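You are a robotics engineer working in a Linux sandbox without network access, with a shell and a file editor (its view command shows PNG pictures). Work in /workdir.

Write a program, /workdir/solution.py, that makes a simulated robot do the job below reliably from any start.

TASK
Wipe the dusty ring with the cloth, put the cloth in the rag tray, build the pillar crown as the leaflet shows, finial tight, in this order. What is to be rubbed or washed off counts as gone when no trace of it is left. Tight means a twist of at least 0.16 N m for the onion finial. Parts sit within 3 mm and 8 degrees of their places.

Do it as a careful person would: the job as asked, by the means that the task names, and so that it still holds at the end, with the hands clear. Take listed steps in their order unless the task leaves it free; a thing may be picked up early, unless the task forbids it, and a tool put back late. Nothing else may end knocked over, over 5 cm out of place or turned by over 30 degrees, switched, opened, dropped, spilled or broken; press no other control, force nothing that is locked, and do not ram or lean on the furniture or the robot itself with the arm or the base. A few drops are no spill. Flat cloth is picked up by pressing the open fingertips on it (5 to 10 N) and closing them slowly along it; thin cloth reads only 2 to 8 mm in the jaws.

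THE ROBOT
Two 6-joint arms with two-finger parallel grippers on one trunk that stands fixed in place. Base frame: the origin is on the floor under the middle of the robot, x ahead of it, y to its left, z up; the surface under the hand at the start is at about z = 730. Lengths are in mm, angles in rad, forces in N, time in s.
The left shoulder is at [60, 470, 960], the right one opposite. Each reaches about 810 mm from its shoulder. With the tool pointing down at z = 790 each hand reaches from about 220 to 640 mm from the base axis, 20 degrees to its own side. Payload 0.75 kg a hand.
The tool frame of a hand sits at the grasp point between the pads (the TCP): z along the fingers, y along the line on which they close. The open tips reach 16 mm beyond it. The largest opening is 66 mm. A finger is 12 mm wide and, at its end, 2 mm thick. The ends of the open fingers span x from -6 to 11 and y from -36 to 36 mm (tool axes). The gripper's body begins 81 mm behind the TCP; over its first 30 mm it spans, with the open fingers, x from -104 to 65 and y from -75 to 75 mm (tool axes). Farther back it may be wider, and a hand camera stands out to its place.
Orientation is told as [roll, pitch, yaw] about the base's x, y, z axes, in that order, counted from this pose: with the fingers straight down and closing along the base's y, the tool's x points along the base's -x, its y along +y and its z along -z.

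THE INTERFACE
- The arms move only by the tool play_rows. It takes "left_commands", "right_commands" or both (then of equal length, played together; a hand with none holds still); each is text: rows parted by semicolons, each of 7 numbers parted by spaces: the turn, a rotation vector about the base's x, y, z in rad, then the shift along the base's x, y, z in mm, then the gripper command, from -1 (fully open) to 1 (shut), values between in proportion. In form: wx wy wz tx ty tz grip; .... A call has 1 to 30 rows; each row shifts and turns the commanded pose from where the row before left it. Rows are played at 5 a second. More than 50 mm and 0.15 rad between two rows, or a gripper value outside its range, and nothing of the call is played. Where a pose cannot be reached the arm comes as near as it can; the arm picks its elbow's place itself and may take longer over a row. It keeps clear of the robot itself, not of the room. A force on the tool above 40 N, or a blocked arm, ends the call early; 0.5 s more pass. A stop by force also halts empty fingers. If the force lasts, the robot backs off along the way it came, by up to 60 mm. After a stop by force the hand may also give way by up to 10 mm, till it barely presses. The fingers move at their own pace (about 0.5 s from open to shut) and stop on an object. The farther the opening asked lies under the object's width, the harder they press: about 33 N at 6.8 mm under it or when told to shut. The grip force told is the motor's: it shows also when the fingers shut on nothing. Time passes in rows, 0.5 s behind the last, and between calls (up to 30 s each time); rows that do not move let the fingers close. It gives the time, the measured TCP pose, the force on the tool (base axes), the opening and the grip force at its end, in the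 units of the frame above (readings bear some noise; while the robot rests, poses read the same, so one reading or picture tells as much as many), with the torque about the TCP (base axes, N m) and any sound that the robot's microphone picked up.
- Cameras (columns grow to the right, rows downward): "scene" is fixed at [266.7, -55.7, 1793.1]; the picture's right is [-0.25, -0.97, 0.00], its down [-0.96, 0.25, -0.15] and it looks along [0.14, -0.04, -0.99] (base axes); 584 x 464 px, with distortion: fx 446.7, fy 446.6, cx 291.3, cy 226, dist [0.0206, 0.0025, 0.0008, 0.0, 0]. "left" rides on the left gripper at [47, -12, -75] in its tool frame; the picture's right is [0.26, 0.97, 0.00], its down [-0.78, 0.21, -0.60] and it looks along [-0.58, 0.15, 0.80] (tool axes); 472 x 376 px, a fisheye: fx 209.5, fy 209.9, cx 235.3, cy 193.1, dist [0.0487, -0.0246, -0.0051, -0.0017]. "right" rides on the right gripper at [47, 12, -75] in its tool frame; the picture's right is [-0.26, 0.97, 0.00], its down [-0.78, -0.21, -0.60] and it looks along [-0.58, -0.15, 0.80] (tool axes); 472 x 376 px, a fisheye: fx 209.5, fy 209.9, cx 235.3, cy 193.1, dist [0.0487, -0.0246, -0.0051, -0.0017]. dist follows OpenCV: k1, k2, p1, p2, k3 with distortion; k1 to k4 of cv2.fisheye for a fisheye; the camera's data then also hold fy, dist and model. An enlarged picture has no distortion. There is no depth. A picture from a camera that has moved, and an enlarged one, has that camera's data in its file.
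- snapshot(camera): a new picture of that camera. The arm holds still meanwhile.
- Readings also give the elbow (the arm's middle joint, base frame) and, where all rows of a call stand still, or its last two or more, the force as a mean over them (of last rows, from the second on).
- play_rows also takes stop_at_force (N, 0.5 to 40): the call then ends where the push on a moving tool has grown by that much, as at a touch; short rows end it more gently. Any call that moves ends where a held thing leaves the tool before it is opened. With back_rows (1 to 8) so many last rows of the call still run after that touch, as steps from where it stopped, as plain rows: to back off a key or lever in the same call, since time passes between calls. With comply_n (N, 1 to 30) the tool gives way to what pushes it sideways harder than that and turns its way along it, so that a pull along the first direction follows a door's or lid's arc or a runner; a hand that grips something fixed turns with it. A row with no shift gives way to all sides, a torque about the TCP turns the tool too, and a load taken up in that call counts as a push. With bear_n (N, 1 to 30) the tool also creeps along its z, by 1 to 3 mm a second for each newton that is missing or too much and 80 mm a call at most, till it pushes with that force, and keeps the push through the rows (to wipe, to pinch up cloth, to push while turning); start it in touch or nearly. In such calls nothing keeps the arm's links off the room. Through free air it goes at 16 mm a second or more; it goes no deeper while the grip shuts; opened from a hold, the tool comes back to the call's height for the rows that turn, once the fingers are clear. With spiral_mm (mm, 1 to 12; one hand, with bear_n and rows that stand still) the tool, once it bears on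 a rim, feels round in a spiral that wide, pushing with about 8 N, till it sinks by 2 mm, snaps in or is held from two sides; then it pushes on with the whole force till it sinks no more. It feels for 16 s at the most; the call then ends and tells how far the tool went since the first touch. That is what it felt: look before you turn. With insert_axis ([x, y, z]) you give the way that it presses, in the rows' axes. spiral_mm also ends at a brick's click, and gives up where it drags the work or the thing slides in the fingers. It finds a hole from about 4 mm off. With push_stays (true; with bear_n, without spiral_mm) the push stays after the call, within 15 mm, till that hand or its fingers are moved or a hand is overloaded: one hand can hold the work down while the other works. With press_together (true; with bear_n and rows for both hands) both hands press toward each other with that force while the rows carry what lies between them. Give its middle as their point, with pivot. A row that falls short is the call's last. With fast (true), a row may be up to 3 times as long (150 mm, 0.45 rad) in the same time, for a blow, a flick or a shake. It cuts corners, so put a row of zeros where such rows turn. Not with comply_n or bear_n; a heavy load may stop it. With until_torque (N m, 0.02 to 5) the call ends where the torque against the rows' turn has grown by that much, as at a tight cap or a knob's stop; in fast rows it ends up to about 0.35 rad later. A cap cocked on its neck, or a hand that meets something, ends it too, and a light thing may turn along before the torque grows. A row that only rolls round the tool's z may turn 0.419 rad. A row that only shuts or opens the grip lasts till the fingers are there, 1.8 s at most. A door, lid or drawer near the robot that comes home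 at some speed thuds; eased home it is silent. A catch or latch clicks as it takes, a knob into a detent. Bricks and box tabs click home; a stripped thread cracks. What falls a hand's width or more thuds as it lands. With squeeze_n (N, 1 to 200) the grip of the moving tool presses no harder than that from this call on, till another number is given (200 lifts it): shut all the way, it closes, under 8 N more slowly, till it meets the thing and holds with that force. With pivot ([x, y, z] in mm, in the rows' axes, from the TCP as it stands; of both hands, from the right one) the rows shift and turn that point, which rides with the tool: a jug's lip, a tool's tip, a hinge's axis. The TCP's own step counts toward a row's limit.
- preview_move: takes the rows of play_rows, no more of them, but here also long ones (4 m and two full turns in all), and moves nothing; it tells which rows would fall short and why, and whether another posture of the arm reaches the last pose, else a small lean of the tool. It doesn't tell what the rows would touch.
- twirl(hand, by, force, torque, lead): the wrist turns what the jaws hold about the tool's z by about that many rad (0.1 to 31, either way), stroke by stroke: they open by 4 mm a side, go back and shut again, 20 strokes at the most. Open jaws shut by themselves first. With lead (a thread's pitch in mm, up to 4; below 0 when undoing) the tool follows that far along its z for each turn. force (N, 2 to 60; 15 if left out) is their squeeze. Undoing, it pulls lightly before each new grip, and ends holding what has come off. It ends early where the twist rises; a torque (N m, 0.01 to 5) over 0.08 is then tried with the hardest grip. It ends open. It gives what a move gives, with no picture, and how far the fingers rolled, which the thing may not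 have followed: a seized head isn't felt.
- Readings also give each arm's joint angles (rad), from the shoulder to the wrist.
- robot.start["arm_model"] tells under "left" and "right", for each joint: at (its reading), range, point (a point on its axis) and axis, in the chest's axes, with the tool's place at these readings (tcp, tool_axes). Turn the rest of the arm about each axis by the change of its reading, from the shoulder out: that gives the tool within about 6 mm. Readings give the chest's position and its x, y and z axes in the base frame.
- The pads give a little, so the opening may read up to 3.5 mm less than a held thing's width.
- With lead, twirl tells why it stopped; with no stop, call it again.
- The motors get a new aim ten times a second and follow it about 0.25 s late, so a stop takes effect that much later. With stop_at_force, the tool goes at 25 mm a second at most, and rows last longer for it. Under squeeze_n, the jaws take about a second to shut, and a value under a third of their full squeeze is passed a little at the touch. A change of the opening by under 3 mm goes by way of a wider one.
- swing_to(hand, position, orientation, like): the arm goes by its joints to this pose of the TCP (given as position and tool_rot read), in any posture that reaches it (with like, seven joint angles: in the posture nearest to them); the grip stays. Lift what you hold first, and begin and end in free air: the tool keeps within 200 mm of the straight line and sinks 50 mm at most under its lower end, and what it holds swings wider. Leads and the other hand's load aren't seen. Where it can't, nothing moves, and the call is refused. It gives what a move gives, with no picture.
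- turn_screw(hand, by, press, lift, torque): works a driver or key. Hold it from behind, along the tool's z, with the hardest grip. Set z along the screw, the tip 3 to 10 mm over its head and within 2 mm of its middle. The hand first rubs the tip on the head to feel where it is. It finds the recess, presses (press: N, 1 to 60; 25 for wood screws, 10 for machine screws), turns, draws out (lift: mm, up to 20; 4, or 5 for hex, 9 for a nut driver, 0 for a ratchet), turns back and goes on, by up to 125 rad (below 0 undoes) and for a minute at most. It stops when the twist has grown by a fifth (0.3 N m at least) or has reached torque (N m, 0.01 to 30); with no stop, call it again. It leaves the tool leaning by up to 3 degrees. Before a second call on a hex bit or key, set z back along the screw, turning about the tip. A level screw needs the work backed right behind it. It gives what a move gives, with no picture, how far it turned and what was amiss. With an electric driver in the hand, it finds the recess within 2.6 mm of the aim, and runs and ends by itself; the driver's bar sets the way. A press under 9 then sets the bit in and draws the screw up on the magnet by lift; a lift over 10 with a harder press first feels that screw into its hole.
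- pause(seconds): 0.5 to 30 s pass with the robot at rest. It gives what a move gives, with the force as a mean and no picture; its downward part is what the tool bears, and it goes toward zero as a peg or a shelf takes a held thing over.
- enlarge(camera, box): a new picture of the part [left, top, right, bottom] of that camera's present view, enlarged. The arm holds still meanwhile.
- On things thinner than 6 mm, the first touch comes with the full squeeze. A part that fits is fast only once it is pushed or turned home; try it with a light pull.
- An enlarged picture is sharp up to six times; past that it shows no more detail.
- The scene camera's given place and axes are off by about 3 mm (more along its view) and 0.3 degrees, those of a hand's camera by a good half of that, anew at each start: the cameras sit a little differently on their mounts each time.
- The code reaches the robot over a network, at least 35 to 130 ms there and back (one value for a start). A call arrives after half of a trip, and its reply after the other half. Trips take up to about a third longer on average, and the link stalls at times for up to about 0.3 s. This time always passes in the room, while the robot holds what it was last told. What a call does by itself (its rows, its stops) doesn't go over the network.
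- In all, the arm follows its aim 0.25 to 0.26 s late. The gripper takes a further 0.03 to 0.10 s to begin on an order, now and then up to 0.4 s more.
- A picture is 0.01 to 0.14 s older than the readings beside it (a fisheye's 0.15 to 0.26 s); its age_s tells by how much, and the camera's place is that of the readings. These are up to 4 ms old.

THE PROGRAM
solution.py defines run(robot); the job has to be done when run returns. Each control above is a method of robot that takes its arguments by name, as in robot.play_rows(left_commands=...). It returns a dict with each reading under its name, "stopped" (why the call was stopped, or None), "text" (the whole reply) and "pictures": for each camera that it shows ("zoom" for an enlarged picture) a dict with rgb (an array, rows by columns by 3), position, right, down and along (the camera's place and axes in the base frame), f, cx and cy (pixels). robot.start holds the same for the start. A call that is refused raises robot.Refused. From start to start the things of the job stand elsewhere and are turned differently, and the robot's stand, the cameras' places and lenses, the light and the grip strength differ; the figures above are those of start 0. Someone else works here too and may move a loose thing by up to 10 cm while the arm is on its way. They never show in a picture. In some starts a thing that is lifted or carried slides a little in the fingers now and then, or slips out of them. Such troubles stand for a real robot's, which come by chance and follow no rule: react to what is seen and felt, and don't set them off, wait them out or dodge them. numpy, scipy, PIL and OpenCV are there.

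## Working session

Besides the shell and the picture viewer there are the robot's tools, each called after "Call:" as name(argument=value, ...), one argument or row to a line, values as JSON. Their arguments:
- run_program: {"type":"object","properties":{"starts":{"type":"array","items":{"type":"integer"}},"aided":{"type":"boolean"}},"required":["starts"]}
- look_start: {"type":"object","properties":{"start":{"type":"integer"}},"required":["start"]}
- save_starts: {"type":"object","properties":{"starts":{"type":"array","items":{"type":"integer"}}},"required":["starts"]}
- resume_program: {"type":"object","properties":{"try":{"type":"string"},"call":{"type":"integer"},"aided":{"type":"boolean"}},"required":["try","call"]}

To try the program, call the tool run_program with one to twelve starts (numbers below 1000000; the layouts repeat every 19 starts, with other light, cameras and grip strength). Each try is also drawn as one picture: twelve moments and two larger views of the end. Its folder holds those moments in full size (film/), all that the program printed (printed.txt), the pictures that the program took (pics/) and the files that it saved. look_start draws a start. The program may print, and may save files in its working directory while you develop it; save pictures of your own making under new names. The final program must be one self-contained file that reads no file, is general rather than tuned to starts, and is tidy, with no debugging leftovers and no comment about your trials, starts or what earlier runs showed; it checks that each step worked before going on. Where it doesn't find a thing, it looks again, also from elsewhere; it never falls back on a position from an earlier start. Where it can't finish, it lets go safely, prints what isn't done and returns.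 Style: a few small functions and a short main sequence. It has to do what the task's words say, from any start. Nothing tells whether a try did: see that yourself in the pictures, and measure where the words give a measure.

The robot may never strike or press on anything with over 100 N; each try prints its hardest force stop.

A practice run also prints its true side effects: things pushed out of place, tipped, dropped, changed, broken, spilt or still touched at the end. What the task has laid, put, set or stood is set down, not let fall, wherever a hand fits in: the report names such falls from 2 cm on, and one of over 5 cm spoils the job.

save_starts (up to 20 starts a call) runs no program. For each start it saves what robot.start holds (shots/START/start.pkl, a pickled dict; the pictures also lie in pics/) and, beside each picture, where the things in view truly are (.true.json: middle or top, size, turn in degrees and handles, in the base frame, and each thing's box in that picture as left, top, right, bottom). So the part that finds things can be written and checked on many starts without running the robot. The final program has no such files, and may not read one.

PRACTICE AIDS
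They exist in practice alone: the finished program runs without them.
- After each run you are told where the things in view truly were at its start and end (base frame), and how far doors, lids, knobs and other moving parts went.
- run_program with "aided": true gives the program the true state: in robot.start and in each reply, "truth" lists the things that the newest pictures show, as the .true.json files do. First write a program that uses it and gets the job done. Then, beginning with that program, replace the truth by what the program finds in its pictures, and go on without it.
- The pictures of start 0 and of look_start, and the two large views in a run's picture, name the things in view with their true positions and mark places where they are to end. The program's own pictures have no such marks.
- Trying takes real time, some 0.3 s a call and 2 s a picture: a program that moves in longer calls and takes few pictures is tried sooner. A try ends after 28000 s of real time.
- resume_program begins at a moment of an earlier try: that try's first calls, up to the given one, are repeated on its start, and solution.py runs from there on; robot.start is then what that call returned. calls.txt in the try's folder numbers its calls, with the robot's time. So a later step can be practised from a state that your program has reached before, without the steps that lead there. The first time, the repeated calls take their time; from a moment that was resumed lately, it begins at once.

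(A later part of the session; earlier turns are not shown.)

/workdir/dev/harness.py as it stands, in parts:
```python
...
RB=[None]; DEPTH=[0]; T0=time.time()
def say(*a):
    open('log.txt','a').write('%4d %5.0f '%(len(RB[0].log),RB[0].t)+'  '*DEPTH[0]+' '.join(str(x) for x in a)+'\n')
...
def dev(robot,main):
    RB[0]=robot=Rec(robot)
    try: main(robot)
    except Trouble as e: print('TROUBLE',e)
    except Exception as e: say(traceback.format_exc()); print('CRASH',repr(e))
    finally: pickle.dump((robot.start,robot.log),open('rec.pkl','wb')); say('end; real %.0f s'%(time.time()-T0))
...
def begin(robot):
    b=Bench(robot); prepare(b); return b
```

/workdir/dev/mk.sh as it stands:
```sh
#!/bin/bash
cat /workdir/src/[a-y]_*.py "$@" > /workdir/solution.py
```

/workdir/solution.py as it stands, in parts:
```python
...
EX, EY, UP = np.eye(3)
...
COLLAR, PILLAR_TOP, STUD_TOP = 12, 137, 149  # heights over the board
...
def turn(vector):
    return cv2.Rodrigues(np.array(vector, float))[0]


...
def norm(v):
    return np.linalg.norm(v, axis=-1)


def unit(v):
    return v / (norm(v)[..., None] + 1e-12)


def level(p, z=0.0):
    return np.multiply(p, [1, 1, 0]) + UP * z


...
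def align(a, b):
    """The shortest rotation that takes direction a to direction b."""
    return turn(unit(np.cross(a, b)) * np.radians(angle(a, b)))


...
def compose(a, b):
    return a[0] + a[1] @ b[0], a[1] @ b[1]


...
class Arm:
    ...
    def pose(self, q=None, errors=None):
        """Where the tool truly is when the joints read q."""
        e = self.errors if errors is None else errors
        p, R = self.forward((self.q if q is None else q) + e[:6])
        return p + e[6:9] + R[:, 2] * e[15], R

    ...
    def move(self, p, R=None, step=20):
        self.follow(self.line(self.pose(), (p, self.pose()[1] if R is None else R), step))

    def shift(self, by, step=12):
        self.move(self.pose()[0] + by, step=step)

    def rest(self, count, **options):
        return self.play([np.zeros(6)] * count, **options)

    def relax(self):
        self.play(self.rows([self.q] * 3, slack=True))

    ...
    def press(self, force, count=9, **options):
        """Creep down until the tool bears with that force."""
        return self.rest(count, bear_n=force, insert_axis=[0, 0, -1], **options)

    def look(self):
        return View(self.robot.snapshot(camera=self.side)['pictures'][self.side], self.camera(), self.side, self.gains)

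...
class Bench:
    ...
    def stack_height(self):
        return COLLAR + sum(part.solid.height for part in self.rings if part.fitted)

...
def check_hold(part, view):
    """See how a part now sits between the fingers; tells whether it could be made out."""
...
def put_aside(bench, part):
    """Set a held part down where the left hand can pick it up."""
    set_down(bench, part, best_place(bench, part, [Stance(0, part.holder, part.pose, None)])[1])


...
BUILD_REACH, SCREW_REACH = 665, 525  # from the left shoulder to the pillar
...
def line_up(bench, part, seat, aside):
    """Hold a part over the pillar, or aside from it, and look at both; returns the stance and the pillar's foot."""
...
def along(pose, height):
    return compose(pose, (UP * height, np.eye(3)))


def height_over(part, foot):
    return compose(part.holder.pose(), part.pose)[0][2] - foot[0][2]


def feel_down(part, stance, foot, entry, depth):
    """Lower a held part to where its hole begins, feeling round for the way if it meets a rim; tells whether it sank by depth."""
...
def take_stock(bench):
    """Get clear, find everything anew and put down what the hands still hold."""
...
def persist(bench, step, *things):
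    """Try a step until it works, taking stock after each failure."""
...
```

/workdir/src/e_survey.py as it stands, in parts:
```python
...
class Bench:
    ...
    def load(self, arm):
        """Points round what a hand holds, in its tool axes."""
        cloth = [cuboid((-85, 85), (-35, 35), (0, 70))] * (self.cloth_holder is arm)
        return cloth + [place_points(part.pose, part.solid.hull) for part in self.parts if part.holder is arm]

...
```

```bash
cd /workdir; cat > dev/z11.py <<'E'
def plumb(ring, foot):
    p, R = ring.holder.pose()
    return p, align(R @ ring.pose[1][:, 2], foot[1][:, 2]) @ R
def state(ring,foot,tag):
    arm=ring.holder; p,R=compose(arm.pose(),ring.pose)
    T=[t for t in RB[0].truth if 'size' in t and abs(t['size'][2]-ring.solid.height)<3 and t['centre'][2]>760 and norm(level(p-t['centre']))<40]
    say(tag,'h %.1f'%height_over(ring,foot),'lean(tool)',np.degrees(np.cross(foot[1][:,2],R[:,2])@arm.pose()[1]),'E',arm.effort,'w',arm.width,'true',[(t['centre'][2],t.get('tilt')) for t in T],[t.get('tilt') for t in RB[0].truth if 'plate' in t['name']])
def run_along(ring, foot, goal, order):
    arm = ring.holder
    for attempt in range(7):
        mode=order[(attempt-1)%3] if attempt else ''
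        if attempt:
            arm.relax()
            check_hold(ring, arm.look()); state(ring,foot,'BOUND')
            if mode=='ease': arm.rest(3,squeeze_n=4)
        (p,R), way = plumb(ring, foot), goal - height_over(ring, foot)
        if mode=='twist': R=turn(UP*0.15*(-1)**attempt)@R
        for k,dz in enumerate(np.linspace(0, way, int(abs(way) / 25) + 2)[not attempt or mode=='twist':]):
            arm.move(p+UP*dz,R, step=8)
            if abs(arm.pose()[0][2] - p[2] - dz) > 11: break
        else:
            if mode=='ease': arm.rest(3,squeeze_n=200)
            return attempt,mode
        if mode=='ease': arm.relax(); arm.rest(3,squeeze_n=200)
    return None
def trial(b,ring,rng):
    arm=ring.holder; seat=b.stack_height()+24
    stance,foot=line_up(b,ring,seat,0); entry=PILLAR_TOP-ring.solid.bore
    th,ph,hard=rng.choice([3,5,7,9]),rng.choice([0,90,90,180,270,270]),rng.random()<.5
    f=unit(level(stance.rotation[:,2])); S=turn(turn(UP*np.radians(ph))@f*np.radians(th))
    top=along(foot,PILLAR_TOP)[0]; bad=(top+S@(foot[0]-top),S@foot[1])
    order=list(rng.permutation(['plain','twist','ease']))
    say('TRIAL',ring.name,th,ph,'hard' if hard else 'soft',order)
    ok=feel_down(ring,stance,bad,entry,9); state(ring,foot,'FELT %s'%ok); lag=0
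    if hard and ok:
        z=arm.pose()[0][2]
        try: arm.shift(UP*-70,8)
        except Trouble as e: pass
        lag=arm.pose()[0][2]-z+70; arm.press(7); arm.look(); state(ring,foot,'PUSHED lag %.0f'%lag)
    down=run_along(ring,foot,min(seat+8,height_over(ring,foot)),order)
    up=run_along(ring,foot,STUD_TOP+12,order)
    say('RESULT',ring.name,th,ph,'hard' if hard else 'soft','felt',ok,'lag %.0f'%lag,'down',down,'up',up)
def main(robot):
    b=begin(robot); rng=np.random.default_rng(int(abs(robot.start['left_position'][0]*1000)))
    persist(b,slide_plate,BUILD_REACH)
    for ring,n in ((b.rings[1],7),(b.rings[2],4),(b.rings[0],2)):
        for k in range(n):
            try:
                persist(b,fetch,ring); trial(b,ring,rng)
            except Trouble as e:
                say('FAILED',e); take_stock(b)
        if ring.holder: put_aside(b,ring)
def run(robot): dev(robot,main)
E
dev/mk.sh dev/harness.py dev/z11.py; cp solution.py /tmp/z11_sol.py; SOL=/tmp/z11_sol.py timeout 400 python dev/mock.py 4; grep "RESULT\|FAILED" /tmp/mock4/log.txt | head -5; cat /tmp/mc_1*.txt | cut -c1-200
```

```text
4 t 457 calls 282 cpu 35 relays 0 troubles 0 low {}
  32    63 RESULT first band 7 270 soft felt True lag 0 down (0, '') up (0, '')
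  50    93 RESULT first band 9 270 hard felt True lag -0 down (0, '') up (0, '')
  69   123 RESULT first band 5 270 hard felt True lag -0 down (0, '') up (0, '')
  88   153 RESULT first band 5 90 hard felt True lag -0 down (0, '') up (0, '')
 104   179 RESULT first band 9 0 soft felt True lag 0 down (0, '') up (0, '')
1003 t 504 calls 270 cpu 53 relays 1 troubles 0 low {}
```

Call:
run_program(
  starts=[427,411,402,414,44,4,14,2,13,18,6,17],
  aided=true,
)

```text
start 427: the program ran to its end; ended at 255 s after 97 calls; force stops 0; side effects: crown band1 is still touched; crown band1 does not stay where it was left; picture: runs/048_start427/film.png
truly, at the start (base frame, mm): cloth middle [552.0, -411.0, 741.0]; dusty ring middle [363.0, 237.0, 754.0], turned 70.0 degrees; rag tray top [366.0, -118.0, 746.0], turned -180.0 degrees; pillar plate middle [569.0, -79.0, 816.0], turned -114.0 degrees; brass band middle [642.0, 217.0, 750.0], turned -159.0 degrees; ribbed globe middle [488.0, 274.0, 764.0], turned -179.0 degrees; brass band middle [532.0, 65.0, 750.0], turned 177.0 degrees; bright ring middle [378.0, 107.0, 754.0], turned -24.0 degrees; onion finial middle [520.0, -221.0, 775.0], turned 159.0 degrees; green job board middle [457.0, 16.0, 736.0], turned -91.0 degrees
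truly, at the end (base frame, mm): cloth middle [552.0, -411.0, 741.0]; dusty ring middle [363.0, 237.0, 754.0], turned 70.0 degrees; rag tray top [366.0, -118.0, 746.0], turned -180.0 degrees; pillar plate middle [524.0, 58.0, 816.0], turned -114.0 degrees; brass band middle [642.0, 217.0, 750.0], turned -159.0 degrees; ribbed globe middle [488.0, 274.0, 764.0], turned -179.0 degrees; brass band middle [525.0, 57.0, 877.0], turned -86.0 degrees; bright ring middle [378.0, 107.0, 754.0], turned -24.0 degrees; onion finial middle [520.0, -221.0, 775.0], turned 159.0 degrees; green job board middle [457.0, 16.0, 736.0], turned -91.0 degrees; rag tray middle [366.0, -118.0, 754.0], turned -180.0 degrees; leaflet middle [806.0, 30.0, 863.0], turned -90.0 degrees
CRASH IndexError('list index out of range')

start 411: the program ran to its end; ended at 144 s after 66 calls; force stops 0; side effects: crown band0 is still touched; picture: runs/048_start411/film.png
truly, at the start (base frame, mm): cloth middle [552.0, -411.0, 741.0]; dusty ring middle [422.0, 60.0, 754.0], turned -108.0 degrees; rag tray top [439.0, -176.0, 746.0], turned -90.0 degrees; pillar plate middle [571.0, 65.0, 816.0], turned 62.0 degrees; brass band middle [317.0, 102.0, 750.0], turned -39.0 degrees; ribbed globe middle [324.0, 13.0, 764.0], turned 136.0 degrees; brass band middle [562.0, 246.0, 750.0], turned 57.0 degrees; bright ring middle [487.0, 204.0, 754.0], turned 13.0 degrees; onion finial middle [606.0, -174.0, 775.0], turned 38.0 degrees; rag tray middle [439.0, -176.0, 754.0], turned -90.0 degrees; green job board middle [465.0, 19.0, 736.0], turned -90.0 degrees
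truly, at the end (base frame, mm): cloth middle [552.0, -411.0, 741.0]; dusty ring middle [422.0, 60.0, 754.0], turned -108.0 degrees; rag tray top [439.0, -176.0, 746.0], turned -90.0 degrees; pillar plate middle [571.0, 65.0, 816.0], turned 62.0 degrees; brass band middle [571.0, 66.0, 865.0], turned 81.0 degrees; ribbed globe middle [324.0, 13.0, 764.0], turned 136.0 degrees; brass band middle [562.0, 246.0, 750.0], turned 57.0 degrees; bright ring middle [487.0, 204.0, 754.0], turned 13.0 degrees; onion finial middle [606.0, -174.0, 775.0], turned 38.0 degrees; green job board middle [465.0, 19.0, 736.0], turned -90.0 degrees; leaflet middle [812.0, -22.0, 863.0], turned -86.0 degrees; rag tray middle [439.0, -176.0, 754.0], turned -90.0 degrees
CRASH IndexError('list index out of range')

start 402: the program ran to its end; ended at 207 s after 79 calls; force stops 0; side effects: crown band1 is still touched; crown band1 does not stay where it was left; picture: runs/048_start402/film.png
truly, at the start (base frame, mm): cloth middle [552.0, -411.0, 741.0]; dusty ring middle [417.0, -51.0, 754.0], turned -76.0 degrees; rag tray top [383.0, -180.0, 746.0], turned -90.0 degrees; pillar plate middle [598.0, -131.0, 816.0], turned 94.0 degrees; brass band middle [313.0, 121.0, 750.0], turned 9.0 degrees; ribbed globe middle [578.0, 172.0, 764.0], turned -170.0 degrees; brass band middle [446.0, 130.0, 750.0], turned 90.0 degrees; bright ring middle [625.0, 90.0, 754.0], turned 78.0 degrees; onion finial middle [532.0, -245.0, 775.0], turned -16.0 degrees; rag tray middle [383.0, -180.0, 754.0], turned -90.0 degrees
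truly, at the end (base frame, mm): cloth middle [552.0, -411.0, 741.0]; dusty ring middle [417.0, -51.0, 754.0], turned -76.0 degrees; rag tray top [383.0, -180.0, 746.0], turned -90.0 degrees; pillar plate middle [525.0, -9.0, 816.0], turned 93.0 degrees; brass band middle [313.0, 121.0, 750.0], turned 9.0 degrees; ribbed globe middle [578.0, 172.0, 764.0], turned -170.0 degrees; brass band middle [525.0, -10.0, 852.0], turned -16.0 degrees; bright ring middle [625.0, 90.0, 754.0], turned 78.0 degrees; onion finial middle [532.0, -245.0, 775.0], turned -16.0 degrees; green job board middle [463.0, 10.0, 736.0], turned -90.0 degrees; rag tray middle [383.0, -180.0, 754.0], turned -90.0 degrees; leaflet middle [823.0, -9.0, 863.0], turned -81.0 degrees
CRASH IndexError('list index out of range')

start 414: the program ran to its end; ended at 140 s after 65 calls; force stops 0; side effects: crown band1 is still touched; picture: runs/048_start414/film.png
truly, at the start (base frame, mm): cloth middle [552.0, -311.0, 741.0]; dusty ring middle [392.0, 95.0, 754.0], turned 81.0 degrees; rag tray top [383.0, -80.0, 746.0], turned -90.0 degrees; pillar plate middle [580.0, 73.0, 816.0], turned -154.0 degrees; brass band middle [300.0, 145.0, 750.0], turned 117.0 degrees; ribbed globe middle [576.0, 292.0, 764.0], turned -103.0 degrees; brass band middle [477.0, 200.0, 750.0], turned -23.0 degrees; bright ring middle [339.0, 273.0, 754.0], turned 116.0 degrees; onion finial middle [597.0, -187.0, 771.0], turned -48.0 degrees; green job board middle [463.0, 110.0, 736.0], turned -90.0 degrees; rag tray middle [383.0, -80.0, 754.0], turned -90.0 degrees
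truly, at the end (base frame, mm): cloth middle [552.0, -311.0, 741.0]; dusty ring middle [392.0, 95.0, 754.0], turned 81.0 degrees; rag tray top [383.0, -80.0, 746.0], turned -90.0 degrees; pillar plate middle [580.0, 73.0, 816.0], turned -154.0 degrees; brass band middle [300.0, 145.0, 750.0], turned 117.0 degrees; ribbed globe middle [576.0, 292.0, 764.0], turned -103.0 degrees; brass band middle [580.0, 73.0, 869.0], turned -63.0 degrees; bright ring middle [339.0, 273.0, 754.0], turned 116.0 degrees; onion finial middle [597.0, -187.0, 771.0], turned -48.0 degrees; green job board middle [463.0, 110.0, 736.0], turned -90.0 degrees; leaflet middle [775.0, 132.0, 863.0], turned -90.0 degrees; rag tray middle [383.0, -80.0, 754.0], turned -90.0 degrees
CRASH IndexError('list index out of range')

start 44: the program ran to its end; ended at 135 s after 64 calls; force stops 0; side effects: crown band1 is still touched; crown band1 does not stay where it was left; picture: runs/048_start44/film.png
truly, at the start (base frame, mm): cloth middle [552.0, -311.0, 741.0]; dusty ring middle [462.0, 187.0, 754.0], turned -167.0 degrees; rag tray top [376.0, -89.0, 746.0], turned -90.0 degrees; pillar plate middle [570.0, 52.0, 816.0], turned -36.0 degrees; brass band middle [323.0, 294.0, 750.0], turned -84.0 degrees; ribbed globe middle [611.0, 271.0, 764.0], turned 51.0 degrees; brass band middle [559.0, 190.0, 750.0], turned -160.0 degrees; bright ring middle [371.0, 48.0, 754.0], turned 78.0 degrees; onion finial middle [588.0, -121.0, 775.0], turned -70.0 degrees; rag tray middle [376.0, -89.0, 754.0], turned -90.0 degrees; green job board middle [457.0, 101.0, 736.0], turned -90.0 degrees
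truly, at the end (base frame, mm): cloth middle [552.0, -311.0, 741.0]; dusty ring middle [462.0, 187.0, 754.0], turned -167.0 degrees; rag tray top [376.0, -89.0, 746.0], turned -90.0 degrees; pillar plate middle [570.0, 52.0, 816.0], turned -36.0 degrees; brass band middle [323.0, 294.0, 750.0], turned -84.0 degrees; ribbed globe middle [611.0, 271.0, 764.0], turned 51.0 degrees; brass band middle [570.0, 52.0, 870.0], turned 164.0 degrees; bright ring middle [371.0, 48.0, 754.0], turned 78.0 degrees; onion finial middle [588.0, -121.0, 775.0], turned -70.0 degrees; green job board middle [457.0, 101.0, 736.0], turned -90.0 degrees; leaflet middle [782.0, 65.0, 863.0], turned -90.0 degrees; rag tray middle [376.0, -89.0, 754.0], turned -90.0 degrees
CRASH IndexError('list index out of range')

start 4: the program ran to its end; ended at 248 s after 115 calls; force stops 0; side effects: crown band0 is still touched; crown band0 does not stay where it was left; picture: runs/048_start4/film.png
truly, at the start (base frame, mm): cloth middle [502.0, -311.0, 741.0]; dusty ring middle [431.0, 264.0, 754.0], turned -17.0 degrees; rag tray top [333.0, -80.0, 746.0], turned -90.0 degrees; pillar plate middle [503.0, 80.0, 816.0], turned -90.0 degrees; brass band middle [400.0, 136.0, 750.0], turned 57.0 degrees; ribbed globe middle [327.0, 145.0, 764.0], turned -154.0 degrees; brass band middle [561.0, 302.0, 750.0], turned 165.0 degrees; bright ring middle [347.0, 318.0, 754.0], turned -165.0 degrees; onion finial middle [563.0, -113.0, 775.0], turned -12.0 degrees; rag tray middle [333.0, -80.0, 754.0], turned -90.0 degrees; green job board middle [413.0, 110.0, 736.0], turned -90.0 degrees
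truly, at the end (base frame, mm): cloth middle [502.0, -311.0, 741.0]; dusty ring middle [431.0, 264.0, 754.0], turned -17.0 degrees; rag tray top [333.0, -80.0, 746.0], turned -90.0 degrees; pillar plate middle [503.0, 80.0, 816.0], turned -90.0 degrees; brass band middle [503.0, 80.0, 870.0], turned 161.0 degrees; brass band middle [562.0, 302.0, 750.0], turned 165.0 degrees; bright ring middle [348.0, 318.0, 754.0], turned -165.0 degrees; onion finial middle [563.0, -113.0, 775.0], turned -12.0 degrees; green job board middle [413.0, 110.0, 736.0], turned -90.0 degrees; rag tray middle [333.0, -80.0, 754.0], turned -90.0 degrees; leaflet middle [766.0, 132.0, 863.0], turned -92.0 degrees
CRASH IndexError('list index out of range')

start 14: the program ran to its end; ended at 143 s after 65 calls; force stops 0; side effects: crown band0 is still touched; picture: runs/048_start14/film.png
truly, at the start (base frame, mm): cloth middle [502.0, -261.0, 741.0]; dusty ring middle [470.0, 262.0, 754.0], turned 160.0 degrees; rag tray top [333.0, -30.0, 746.0], turned -90.0 degrees; pillar plate middle [473.0, 144.0, 816.0], turned 83.0 degrees; brass band middle [333.0, 110.0, 750.0], turned -20.0 degrees; ribbed globe middle [447.0, 425.0, 764.0], turned 32.0 degrees; brass band middle [342.0, 305.0, 750.0], turned -70.0 degrees; bright ring middle [549.0, 397.0, 754.0], turned 154.0 degrees; onion finial middle [592.0, 229.0, 775.0], turned -90.0 degrees; rag tray middle [333.0, -30.0, 754.0], turned -90.0 degrees; green job board middle [413.0, 160.0, 736.0], turned -90.0 degrees
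truly, at the end (base frame, mm): cloth middle [502.0, -261.0, 741.0]; dusty ring middle [470.0, 262.0, 754.0], turned 160.0 degrees; rag tray top [333.0, -30.0, 746.0], turned -90.0 degrees; pillar plate middle [473.0, 144.0, 816.0], turned 83.0 degrees; brass band middle [473.0, 144.0, 863.0], turned 10.0 degrees; ribbed globe middle [447.0, 425.0, 764.0], turned 32.0 degrees; brass band middle [342.0, 305.0, 750.0], turned -70.0 degrees; bright ring middle [549.0, 397.0, 754.0], turned 154.0 degrees; green job board middle [413.0, 160.0, 736.0], turned -90.0 degrees; rag tray middle [333.0, -30.0, 754.0], turned -90.0 degrees; leaflet middle [779.0, 143.0, 863.0], turned -90.0 degrees
CRASH IndexError('list index out of range')

start 2: the program ran to its end; ended at 141 s after 63 calls; force stops 0; side effects: crown band0 is still touched; picture: runs/048_start2/film.png
truly, at the start (base frame, mm): cloth middle [502.0, -261.0, 741.0]; dusty ring middle [395.0, 283.0, 754.0], turned 12.0 degrees; rag tray top [333.0, -30.0, 746.0], turned -90.0 degrees; pillar plate middle [525.0, 112.0, 816.0], turned 100.0 degrees; brass band middle [383.0, 99.0, 750.0], turned 84.0 degrees; ribbed globe middle [345.0, 380.0, 764.0], turned 90.0 degrees; brass band middle [484.0, 214.0, 750.0], turned -87.0 degrees; bright ring middle [448.0, 449.0, 751.0], turned 141.0 degrees; onion finial middle [481.0, -30.0, 775.0], turned 111.0 degrees; rag tray middle [333.0, -30.0, 754.0], turned -90.0 degrees; green job board middle [413.0, 160.0, 736.0], turned -90.0 degrees
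truly, at the end (base frame, mm): cloth middle [502.0, -261.0, 741.0]; dusty ring middle [395.0, 283.0, 754.0], turned 12.0 degrees; rag tray top [333.0, -30.0, 746.0], turned -90.0 degrees; pillar plate middle [525.0, 112.0, 816.0], turned 100.0 degrees; brass band middle [524.0, 112.0, 874.0], turned -141.0 degrees; ribbed globe middle [345.0, 380.0, 764.0], turned 90.0 degrees; brass band middle [484.0, 214.0, 750.0], turned -87.0 degrees; bright ring middle [448.0, 449.0, 751.0], turned 141.0 degrees; onion finial middle [481.0, -30.0, 775.0], turned 111.0 degrees; green job board middle [413.0, 160.0, 736.0], turned -90.0 degrees; leaflet middle [775.0, 173.0, 863.0], turned -100.0 degrees; rag tray middle [333.0, -30.0, 754.0], turned -90.0 degrees
CRASH IndexError('list index out of range')

start 13: the program ran to its end; ended at 142 s after 64 calls; force stops 0; side effects: crown band1 is still touched; picture: runs/048_start13/film.png
truly, at the start (base frame, mm): cloth middle [552.0, -311.0, 741.0]; dusty ring middle [439.0, 101.0, 754.0], turned -68.0 degrees; rag tray top [390.0, -51.0, 746.0], turned 5.0 degrees; pillar plate middle [596.0, 143.0, 816.0], turned 88.0 degrees; brass band middle [466.0, 236.0, 750.0], turned 60.0 degrees; ribbed globe middle [627.0, 321.0, 764.0], turned -75.0 degrees; brass band middle [388.0, 343.0, 750.0], turned -2.0 degrees; bright ring middle [315.0, 256.0, 754.0], turned -137.0 degrees; onion finial middle [616.0, -111.0, 775.0], turned 71.0 degrees; rag tray middle [390.0, -51.0, 754.0], turned 5.0 degrees; green job board middle [461.0, 117.0, 736.0], turned -91.0 degrees
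truly, at the end (base frame, mm): cloth middle [552.0, -311.0, 741.0]; dusty ring middle [439.0, 101.0, 754.0], turned -68.0 degrees; rag tray top [390.0, -51.0, 746.0], turned 5.0 degrees; pillar plate middle [596.0, 143.0, 816.0], turned 88.0 degrees; brass band middle [466.0, 236.0, 750.0], turned 60.0 degrees; ribbed globe middle [627.0, 321.0, 764.0], turned -75.0 degrees; brass band middle [597.0, 144.0, 874.0], turned 157.0 degrees; bright ring middle [315.0, 256.0, 754.0], turned -137.0 degrees; onion finial middle [616.0, -111.0, 775.0], turned 71.0 degrees; green job board middle [461.0, 117.0, 736.0], turned -91.0 degrees; leaflet middle [824.0, 98.0, 863.0], turned -77.0 degrees; rag tray middle [390.0, -51.0, 754.0], turned 5.0 degrees
CRASH IndexError('list index out of range')

start 18: the program ran to its end; ended at 158 s after 68 calls; force stops 0; side effects: crown band0 is still touched; picture: runs/048_start18/film.png
truly, at the start (base frame, mm): cloth middle [552.0, -311.0, 741.0]; dusty ring middle [369.0, 313.0, 754.0], turned 153.0 degrees; rag tray top [383.0, -80.0, 746.0], turned -90.0 degrees; pillar plate middle [569.0, 166.0, 816.0], turned -73.0 degrees; brass band middle [450.0, 39.0, 750.0], turned -1.0 degrees; ribbed globe middle [607.0, 302.0, 764.0], turned -179.0 degrees; brass band middle [447.0, 331.0, 750.0], turned 31.0 degrees; bright ring middle [551.0, 37.0, 754.0], turned 67.0 degrees; onion finial middle [555.0, -69.0, 775.0], turned 83.0 degrees; rag tray middle [383.0, -80.0, 754.0], turned -90.0 degrees; green job board middle [463.0, 110.0, 736.0], turned -90.0 degrees
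truly, at the end (base frame, mm): cloth middle [552.0, -311.0, 741.0]; dusty ring middle [369.0, 313.0, 754.0], turned 153.0 degrees; rag tray top [383.0, -80.0, 746.0], turned -90.0 degrees; pillar plate middle [569.0, 166.0, 816.0], turned -73.0 degrees; brass band middle [569.0, 167.0, 771.0], turned 120.0 degrees; ribbed globe middle [607.0, 302.0, 764.0], turned -179.0 degrees; brass band middle [447.0, 331.0, 750.0], turned 31.0 degrees; bright ring middle [551.0, 37.0, 754.0], turned 67.0 degrees; onion finial middle [555.0, -69.0, 775.0], turned 83.0 degrees; green job board middle [463.0, 110.0, 736.0], turned -90.0 degrees; leaflet middle [815.0, 162.0, 863.0], turned -90.0 degrees; rag tray middle [383.0, -80.0, 754.0], turned -90.0 degrees
CRASH IndexError('list index out of range')

start 6: the program ran to its end; ended at 148 s after 67 calls; force stops 0; side effects: crown band1 is still touched; picture: runs/048_start6/film.png
truly, at the start (base frame, mm): cloth middle [552.0, -311.0, 741.0]; dusty ring middle [462.0, 187.0, 754.0], turned -167.0 degrees; rag tray top [376.0, -89.0, 746.0], turned -90.0 degrees; pillar plate middle [570.0, 52.0, 816.0], turned -36.0 degrees; brass band middle [323.0, 294.0, 750.0], turned -84.0 degrees; ribbed globe middle [611.0, 271.0, 764.0], turned 51.0 degrees; brass band middle [559.0, 190.0, 750.0], turned -160.0 degrees; bright ring middle [371.0, 48.0, 754.0], turned 78.0 degrees; onion finial middle [588.0, -121.0, 775.0], turned -70.0 degrees; rag tray middle [376.0, -89.0, 754.0], turned -90.0 degrees; green job board middle [457.0, 101.0, 736.0], turned -90.0 degrees
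truly, at the end (base frame, mm): cloth middle [552.0, -311.0, 741.0]; dusty ring middle [462.0, 187.0, 754.0], turned -167.0 degrees; rag tray top [376.0, -89.0, 746.0], turned -90.0 degrees; pillar plate middle [573.0, 48.0, 816.0], turned -35.0 degrees; brass band middle [323.0, 293.0, 750.0], turned -84.0 degrees; ribbed globe middle [611.0, 271.0, 764.0], turned 51.0 degrees; brass band middle [574.0, 48.0, 872.0], turned 158.0 degrees; bright ring middle [371.0, 48.0, 754.0], turned 78.0 degrees; onion finial middle [588.0, -121.0, 775.0], turned -70.0 degrees; green job board middle [457.0, 101.0, 736.0], turned -90.0 degrees; leaflet middle [782.0, 65.0, 863.0], turned -90.0 degrees; rag tray middle [376.0, -89.0, 754.0], turned -90.0 degrees
CRASH IndexError('list index out of range')

start 17: the program ran to its end; ended at 154 s after 67 calls; force stops 0; side effects: crown band0 is still touched; picture: runs/048_start17/film.png
truly, at the start (base frame, mm): cloth middle [552.0, -361.0, 741.0]; dusty ring middle [367.0, 278.0, 754.0], turned 90.0 degrees; rag tray top [384.0, -90.0, 746.0], turned -96.0 degrees; pillar plate middle [599.0, 107.0, 816.0], turned -93.0 degrees; brass band middle [474.0, 328.0, 750.0], turned -28.0 degrees; ribbed globe middle [602.0, 273.0, 764.0], turned 138.0 degrees; brass band middle [418.0, 86.0, 750.0], turned -20.0 degrees; bright ring middle [335.0, 39.0, 754.0], turned -171.0 degrees; onion finial middle [606.0, -120.0, 775.0], turned -173.0 degrees; rag tray middle [384.0, -90.0, 754.0], turned -96.0 degrees; green job board middle [463.0, 60.0, 736.0], turned -90.0 degrees
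truly, at the end (base frame, mm): cloth middle [552.0, -361.0, 741.0]; dusty ring middle [367.0, 278.0, 754.0], turned 90.0 degrees; rag tray top [384.0, -90.0, 746.0], turned -96.0 degrees; pillar plate middle [603.0, 104.0, 816.0], turned -93.0 degrees; brass band middle [603.0, 103.0, 873.0], turned 43.0 degrees; ribbed globe middle [602.0, 273.0, 764.0], turned 138.0 degrees; brass band middle [418.0, 86.0, 750.0], turned -20.0 degrees; bright ring middle [335.0, 39.0, 754.0], turned -171.0 degrees; onion finial middle [606.0, -120.0, 775.0], turned -173.0 degrees; green job board middle [463.0, 60.0, 736.0], turned -90.0 degrees; leaflet middle [815.0, 63.0, 863.0], turned -98.0 degrees; rag tray middle [384.0, -90.0, 754.0], turned -96.0 degrees
CRASH IndexError('list index out of range')
```

```bash
cd /workdir; tail -14 runs/048_start411/log.txt | cut -c1-200; for d in runs/048_*; do echo $d; grep -h "TRIAL\|FELT\|PUSHED\|RESULT" $d/log.txt | cut -c1-190; done;  cat /tmp/mc_1*.txt | cut -c1-200
```

```text
    try: main(robot)
         ~~~~^^^^^^^
  File "solution.py", line 1840, in main
    persist(b,fetch,ring); trial(b,ring,rng)
                           ~~~~~^^^^^^^^^^^^
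  File "solution.py", line 1825, in trial
    ok=feel_down(ring,stance,bad,entry,9); state(ring,foot,'FELT %s'%ok); lag=0
                                           ~~~~~^^^^^^^^^^^^^^^^^^^^^^^^
  File "solution.py", line 1797, in state
    T=[t for t in RB[0].truth if 'size' in t and abs(t['size'][2]-ring.solid.height)<3 and t['centre'][2]>760 and norm(level(p-t['centre']))<40]
                                                     ~~~~~~~~~^^^
IndexError: list index out of range

  66   144 end; real 286 s
runs/048_start13
  60   132 TRIAL first band 9 180 hard [np.str_('ease'), np.str_('twist'), np.str_('plain')]
    ok=feel_down(ring,stance,bad,entry,9); state(ring,foot,'FELT %s'%ok); lag=0
runs/048_start14
  60   133 TRIAL first band 3 180 hard [np.str_('ease'), np.str_('plain'), np.str_('twist')]
    ok=feel_down(ring,stance,bad,entry,9); state(ring,foot,'FELT %s'%ok); lag=0
runs/048_start17
  60   135 TRIAL first band 9 0 hard [np.str_('plain'), np.str_('twist'), np.str_('ease')]
    ok=feel_down(ring,stance,bad,entry,9); state(ring,foot,'FELT %s'%ok); lag=0
runs/048_start18
  61   132 TRIAL first band 3 270 hard [np.str_('ease'), np.str_('plain'), np.str_('twist')]
    ok=feel_down(ring,stance,bad,entry,9); state(ring,foot,'FELT %s'%ok); lag=0
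runs/048_start2
  59   131 TRIAL first band 9 270 soft [np.str_('twist'), np.str_('ease'), np.str_('plain')]
    ok=feel_down(ring,stance,bad,entry,9); state(ring,foot,'FELT %s'%ok); lag=0
runs/048_start4
 110   236 TRIAL first band 7 270 soft [np.str_('twist'), np.str_('ease'), np.str_('plain')]
    ok=feel_down(ring,stance,bad,entry,9); state(ring,foot,'FELT %s'%ok); lag=0
runs/048_start402
  72   191 TRIAL first band 5 180 soft [np.str_('twist'), np.str_('plain'), np.str_('ease')]
    ok=feel_down(ring,stance,bad,entry,9); state(ring,foot,'FELT %s'%ok); lag=0
runs/048_start411
  61   133 TRIAL first band 3 180 soft [np.str_('twist'), np.str_('plain'), np.str_('ease')]
    ok=feel_down(ring,stance,bad,entry,9); state(ring,foot,'FELT %s'%ok); lag=0
runs/048_start414
  60   128 TRIAL first band 5 180 soft [np.str_('plain'), np.str_('twist'), np.str_('ease')]
    ok=feel_down(ring,stance,bad,entry,9); state(ring,foot,'FELT %s'%ok); lag=0
runs/048_start427
  90   240 TRIAL first band 5 90 hard [np.str_('twist'), np.str_('plain'), np.str_('ease')]
    ok=feel_down(ring,stance,bad,entry,9); state(ring,foot,'FELT %s'%ok); lag=0
runs/048_start44
  60   126 TRIAL first band 3 90 soft [np.str_('ease'), np.str_('twist'), np.str_('plain')]
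    ok=feel_down(ring,stance,bad,entry,9); state(ring,foot,'FELT %s'%ok); lag=0
runs/048_start6
  60   129 TRIAL first band 7 180 hard [np.str_('plain'), np.str_('twist'), np.str_('ease')]
    ok=feel_down(ring,stance,bad,entry,9); state(ring,foot,'FELT %s'%ok); lag=0
1002 t 496 calls 256 cpu 105 relays 0 troubles 0 low {}
1003 t 504 calls 270 cpu 53 relays 1 troubles 0 low {}
1004 t 509 calls 272 cpu 67 relays 1 troubles 0 low {}
1005 t 563 calls 299 cpu 118 relays 2 troubles 0 low {}
1006 t 526 calls 273 cpu 56 relays 1 troubles 0 low {}
1007 t 573 calls 303 cpu 358 relays 2 troubles 0 low {}
1008 t 563 calls 300 cpu 395 relays 2 troubles 0 low {}
Gave up, as no way to move the first band. Not done: fit the first band, fit the globe, fit the second band, fit the bright ring, screw on the finial.
1009 t 231 calls 118 cpu 130 relays 6 troubles 5 low {}
1010 t 506 calls 270 cpu 48 relays 1 troubles 0 low {}
1011 t 509 calls 272 cpu 44 relays 1 troubles 0 low {}
1012 t 528 calls 277 cpu 45 relays 1 troubles 0 low {}
```

```bash
cd /workdir; sed -i "s/if 'size' in t and abs(t\['size'\]\[2\]/if 'centre' in t and len(t.get('size',[]))==3 and abs(t['size'][2]/; s/order=list(rng.permutation(\['plain','twist','ease'\]))/order=rng.permutation(['plain','twist','ease']).tolist()/" dev/z11.py; grep -n "T=\[" dev/z11.py; python - <<'E'
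import pickle
st,log=pickle.load(open('/workdir/runs/048_start411/rec.pkl','rb'))
for t in [l for l in log if l[0]=='snapshot'][-1][2]['truth']: print(t)
E
dev/mk.sh dev/harness.py dev/z11.py
```

```text
6:    T=[t for t in RB[0].truth if 'centre' in t and len(t.get('size',[]))==3 and abs(t['size'][2]-ring.solid.height)<3 and t['centre'][2]>760 and norm(level(p-t['centre']))<40]
{'name': 'cloth', 'centre': [552.0, -411.0, 741.0], 'corners': [[483.0, -486.0, 733.0], [593.0, -477.0, 736.0], [613.0, -352.0, 731.0], [476.0, -330.0, 731.0]], 'top_z': 769.0}
{'name': 'dusty ring', 'centre': [422.0, 60.0, 754.0], 'size': [60.0, 60.0, 24.0], 'yaw': -108.0, 'tilt': 0, 'foot_top_z': [742.0, 766.0]}
{'name': 'rag tray', 'top': [439.0, -176.0, 746.0], 'size': [150.0, 150.0], 'yaw': -90.0}
{'name': 'pillar plate', 'centre': [571.0, 65.0, 816.0], 'size': [120.0, 120.0, 149.0], 'yaw': 62.0, 'tilt': 0, 'foot_top_z': [742.0, 891.0]}
{'name': 'brass band', 'centre': [569.0, 70.0, 904.0], 'size': [36.0, 36.0, 16.0], 'yaw': 81.0, 'tilt': 1, 'foot_top_z': [895.0, 912.0]}
{'name': 'ribbed globe', 'centre': [324.0, 13.0, 764.0], 'size': [54.0, 54.0, 44.0], 'yaw': 136.0, 'tilt': 0, 'foot_top_z': [742.0, 786.0]}
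{'name': 'brass band', 'centre': [562.0, 246.0, 750.0], 'size': [36.0, 36.0, 16.0], 'yaw': 57.0, 'tilt': 0, 'foot_top_z': [742.0, 758.0]}
{'name': 'bright ring', 'centre': [487.0, 204.0, 754.0], 'size': [50.0, 50.0, 24.0], 'yaw': 13.0, 'tilt': 0, 'foot_top_z': [742.0, 766.0]}
{'name': 'onion finial', 'centre': [606.0, -174.0, 775.0], 'size': [53.0, 53.0, 67.0], 'yaw': 38.0, 'tilt': 0, 'foot_top_z': [742.0, 809.0]}
{'name': 'green job board', 'centre': [465.0, 19.0, 736.0], 'size': [560.0, 400.0, 12.0], 'yaw': -90.0, 'tilt': 0, 'foot_top_z': [730.0, 742.0]}
{'name': 'leaflet', 'centre': [812.0, -22.0, 863.0], 'size': [420.0, 193.0, 265.0], 'yaw': -86.0, 'tilt': 0, 'foot_top_z': [730.0, 995.0]}
{'name': 'rag tray', 'centre': [439.0, -176.0, 754.0], 'size': [160.0, 160.0, 25.0], 'yaw': -90.0, 'tilt': 0, 'foot_top_z': [742.0, 767.0]}
```

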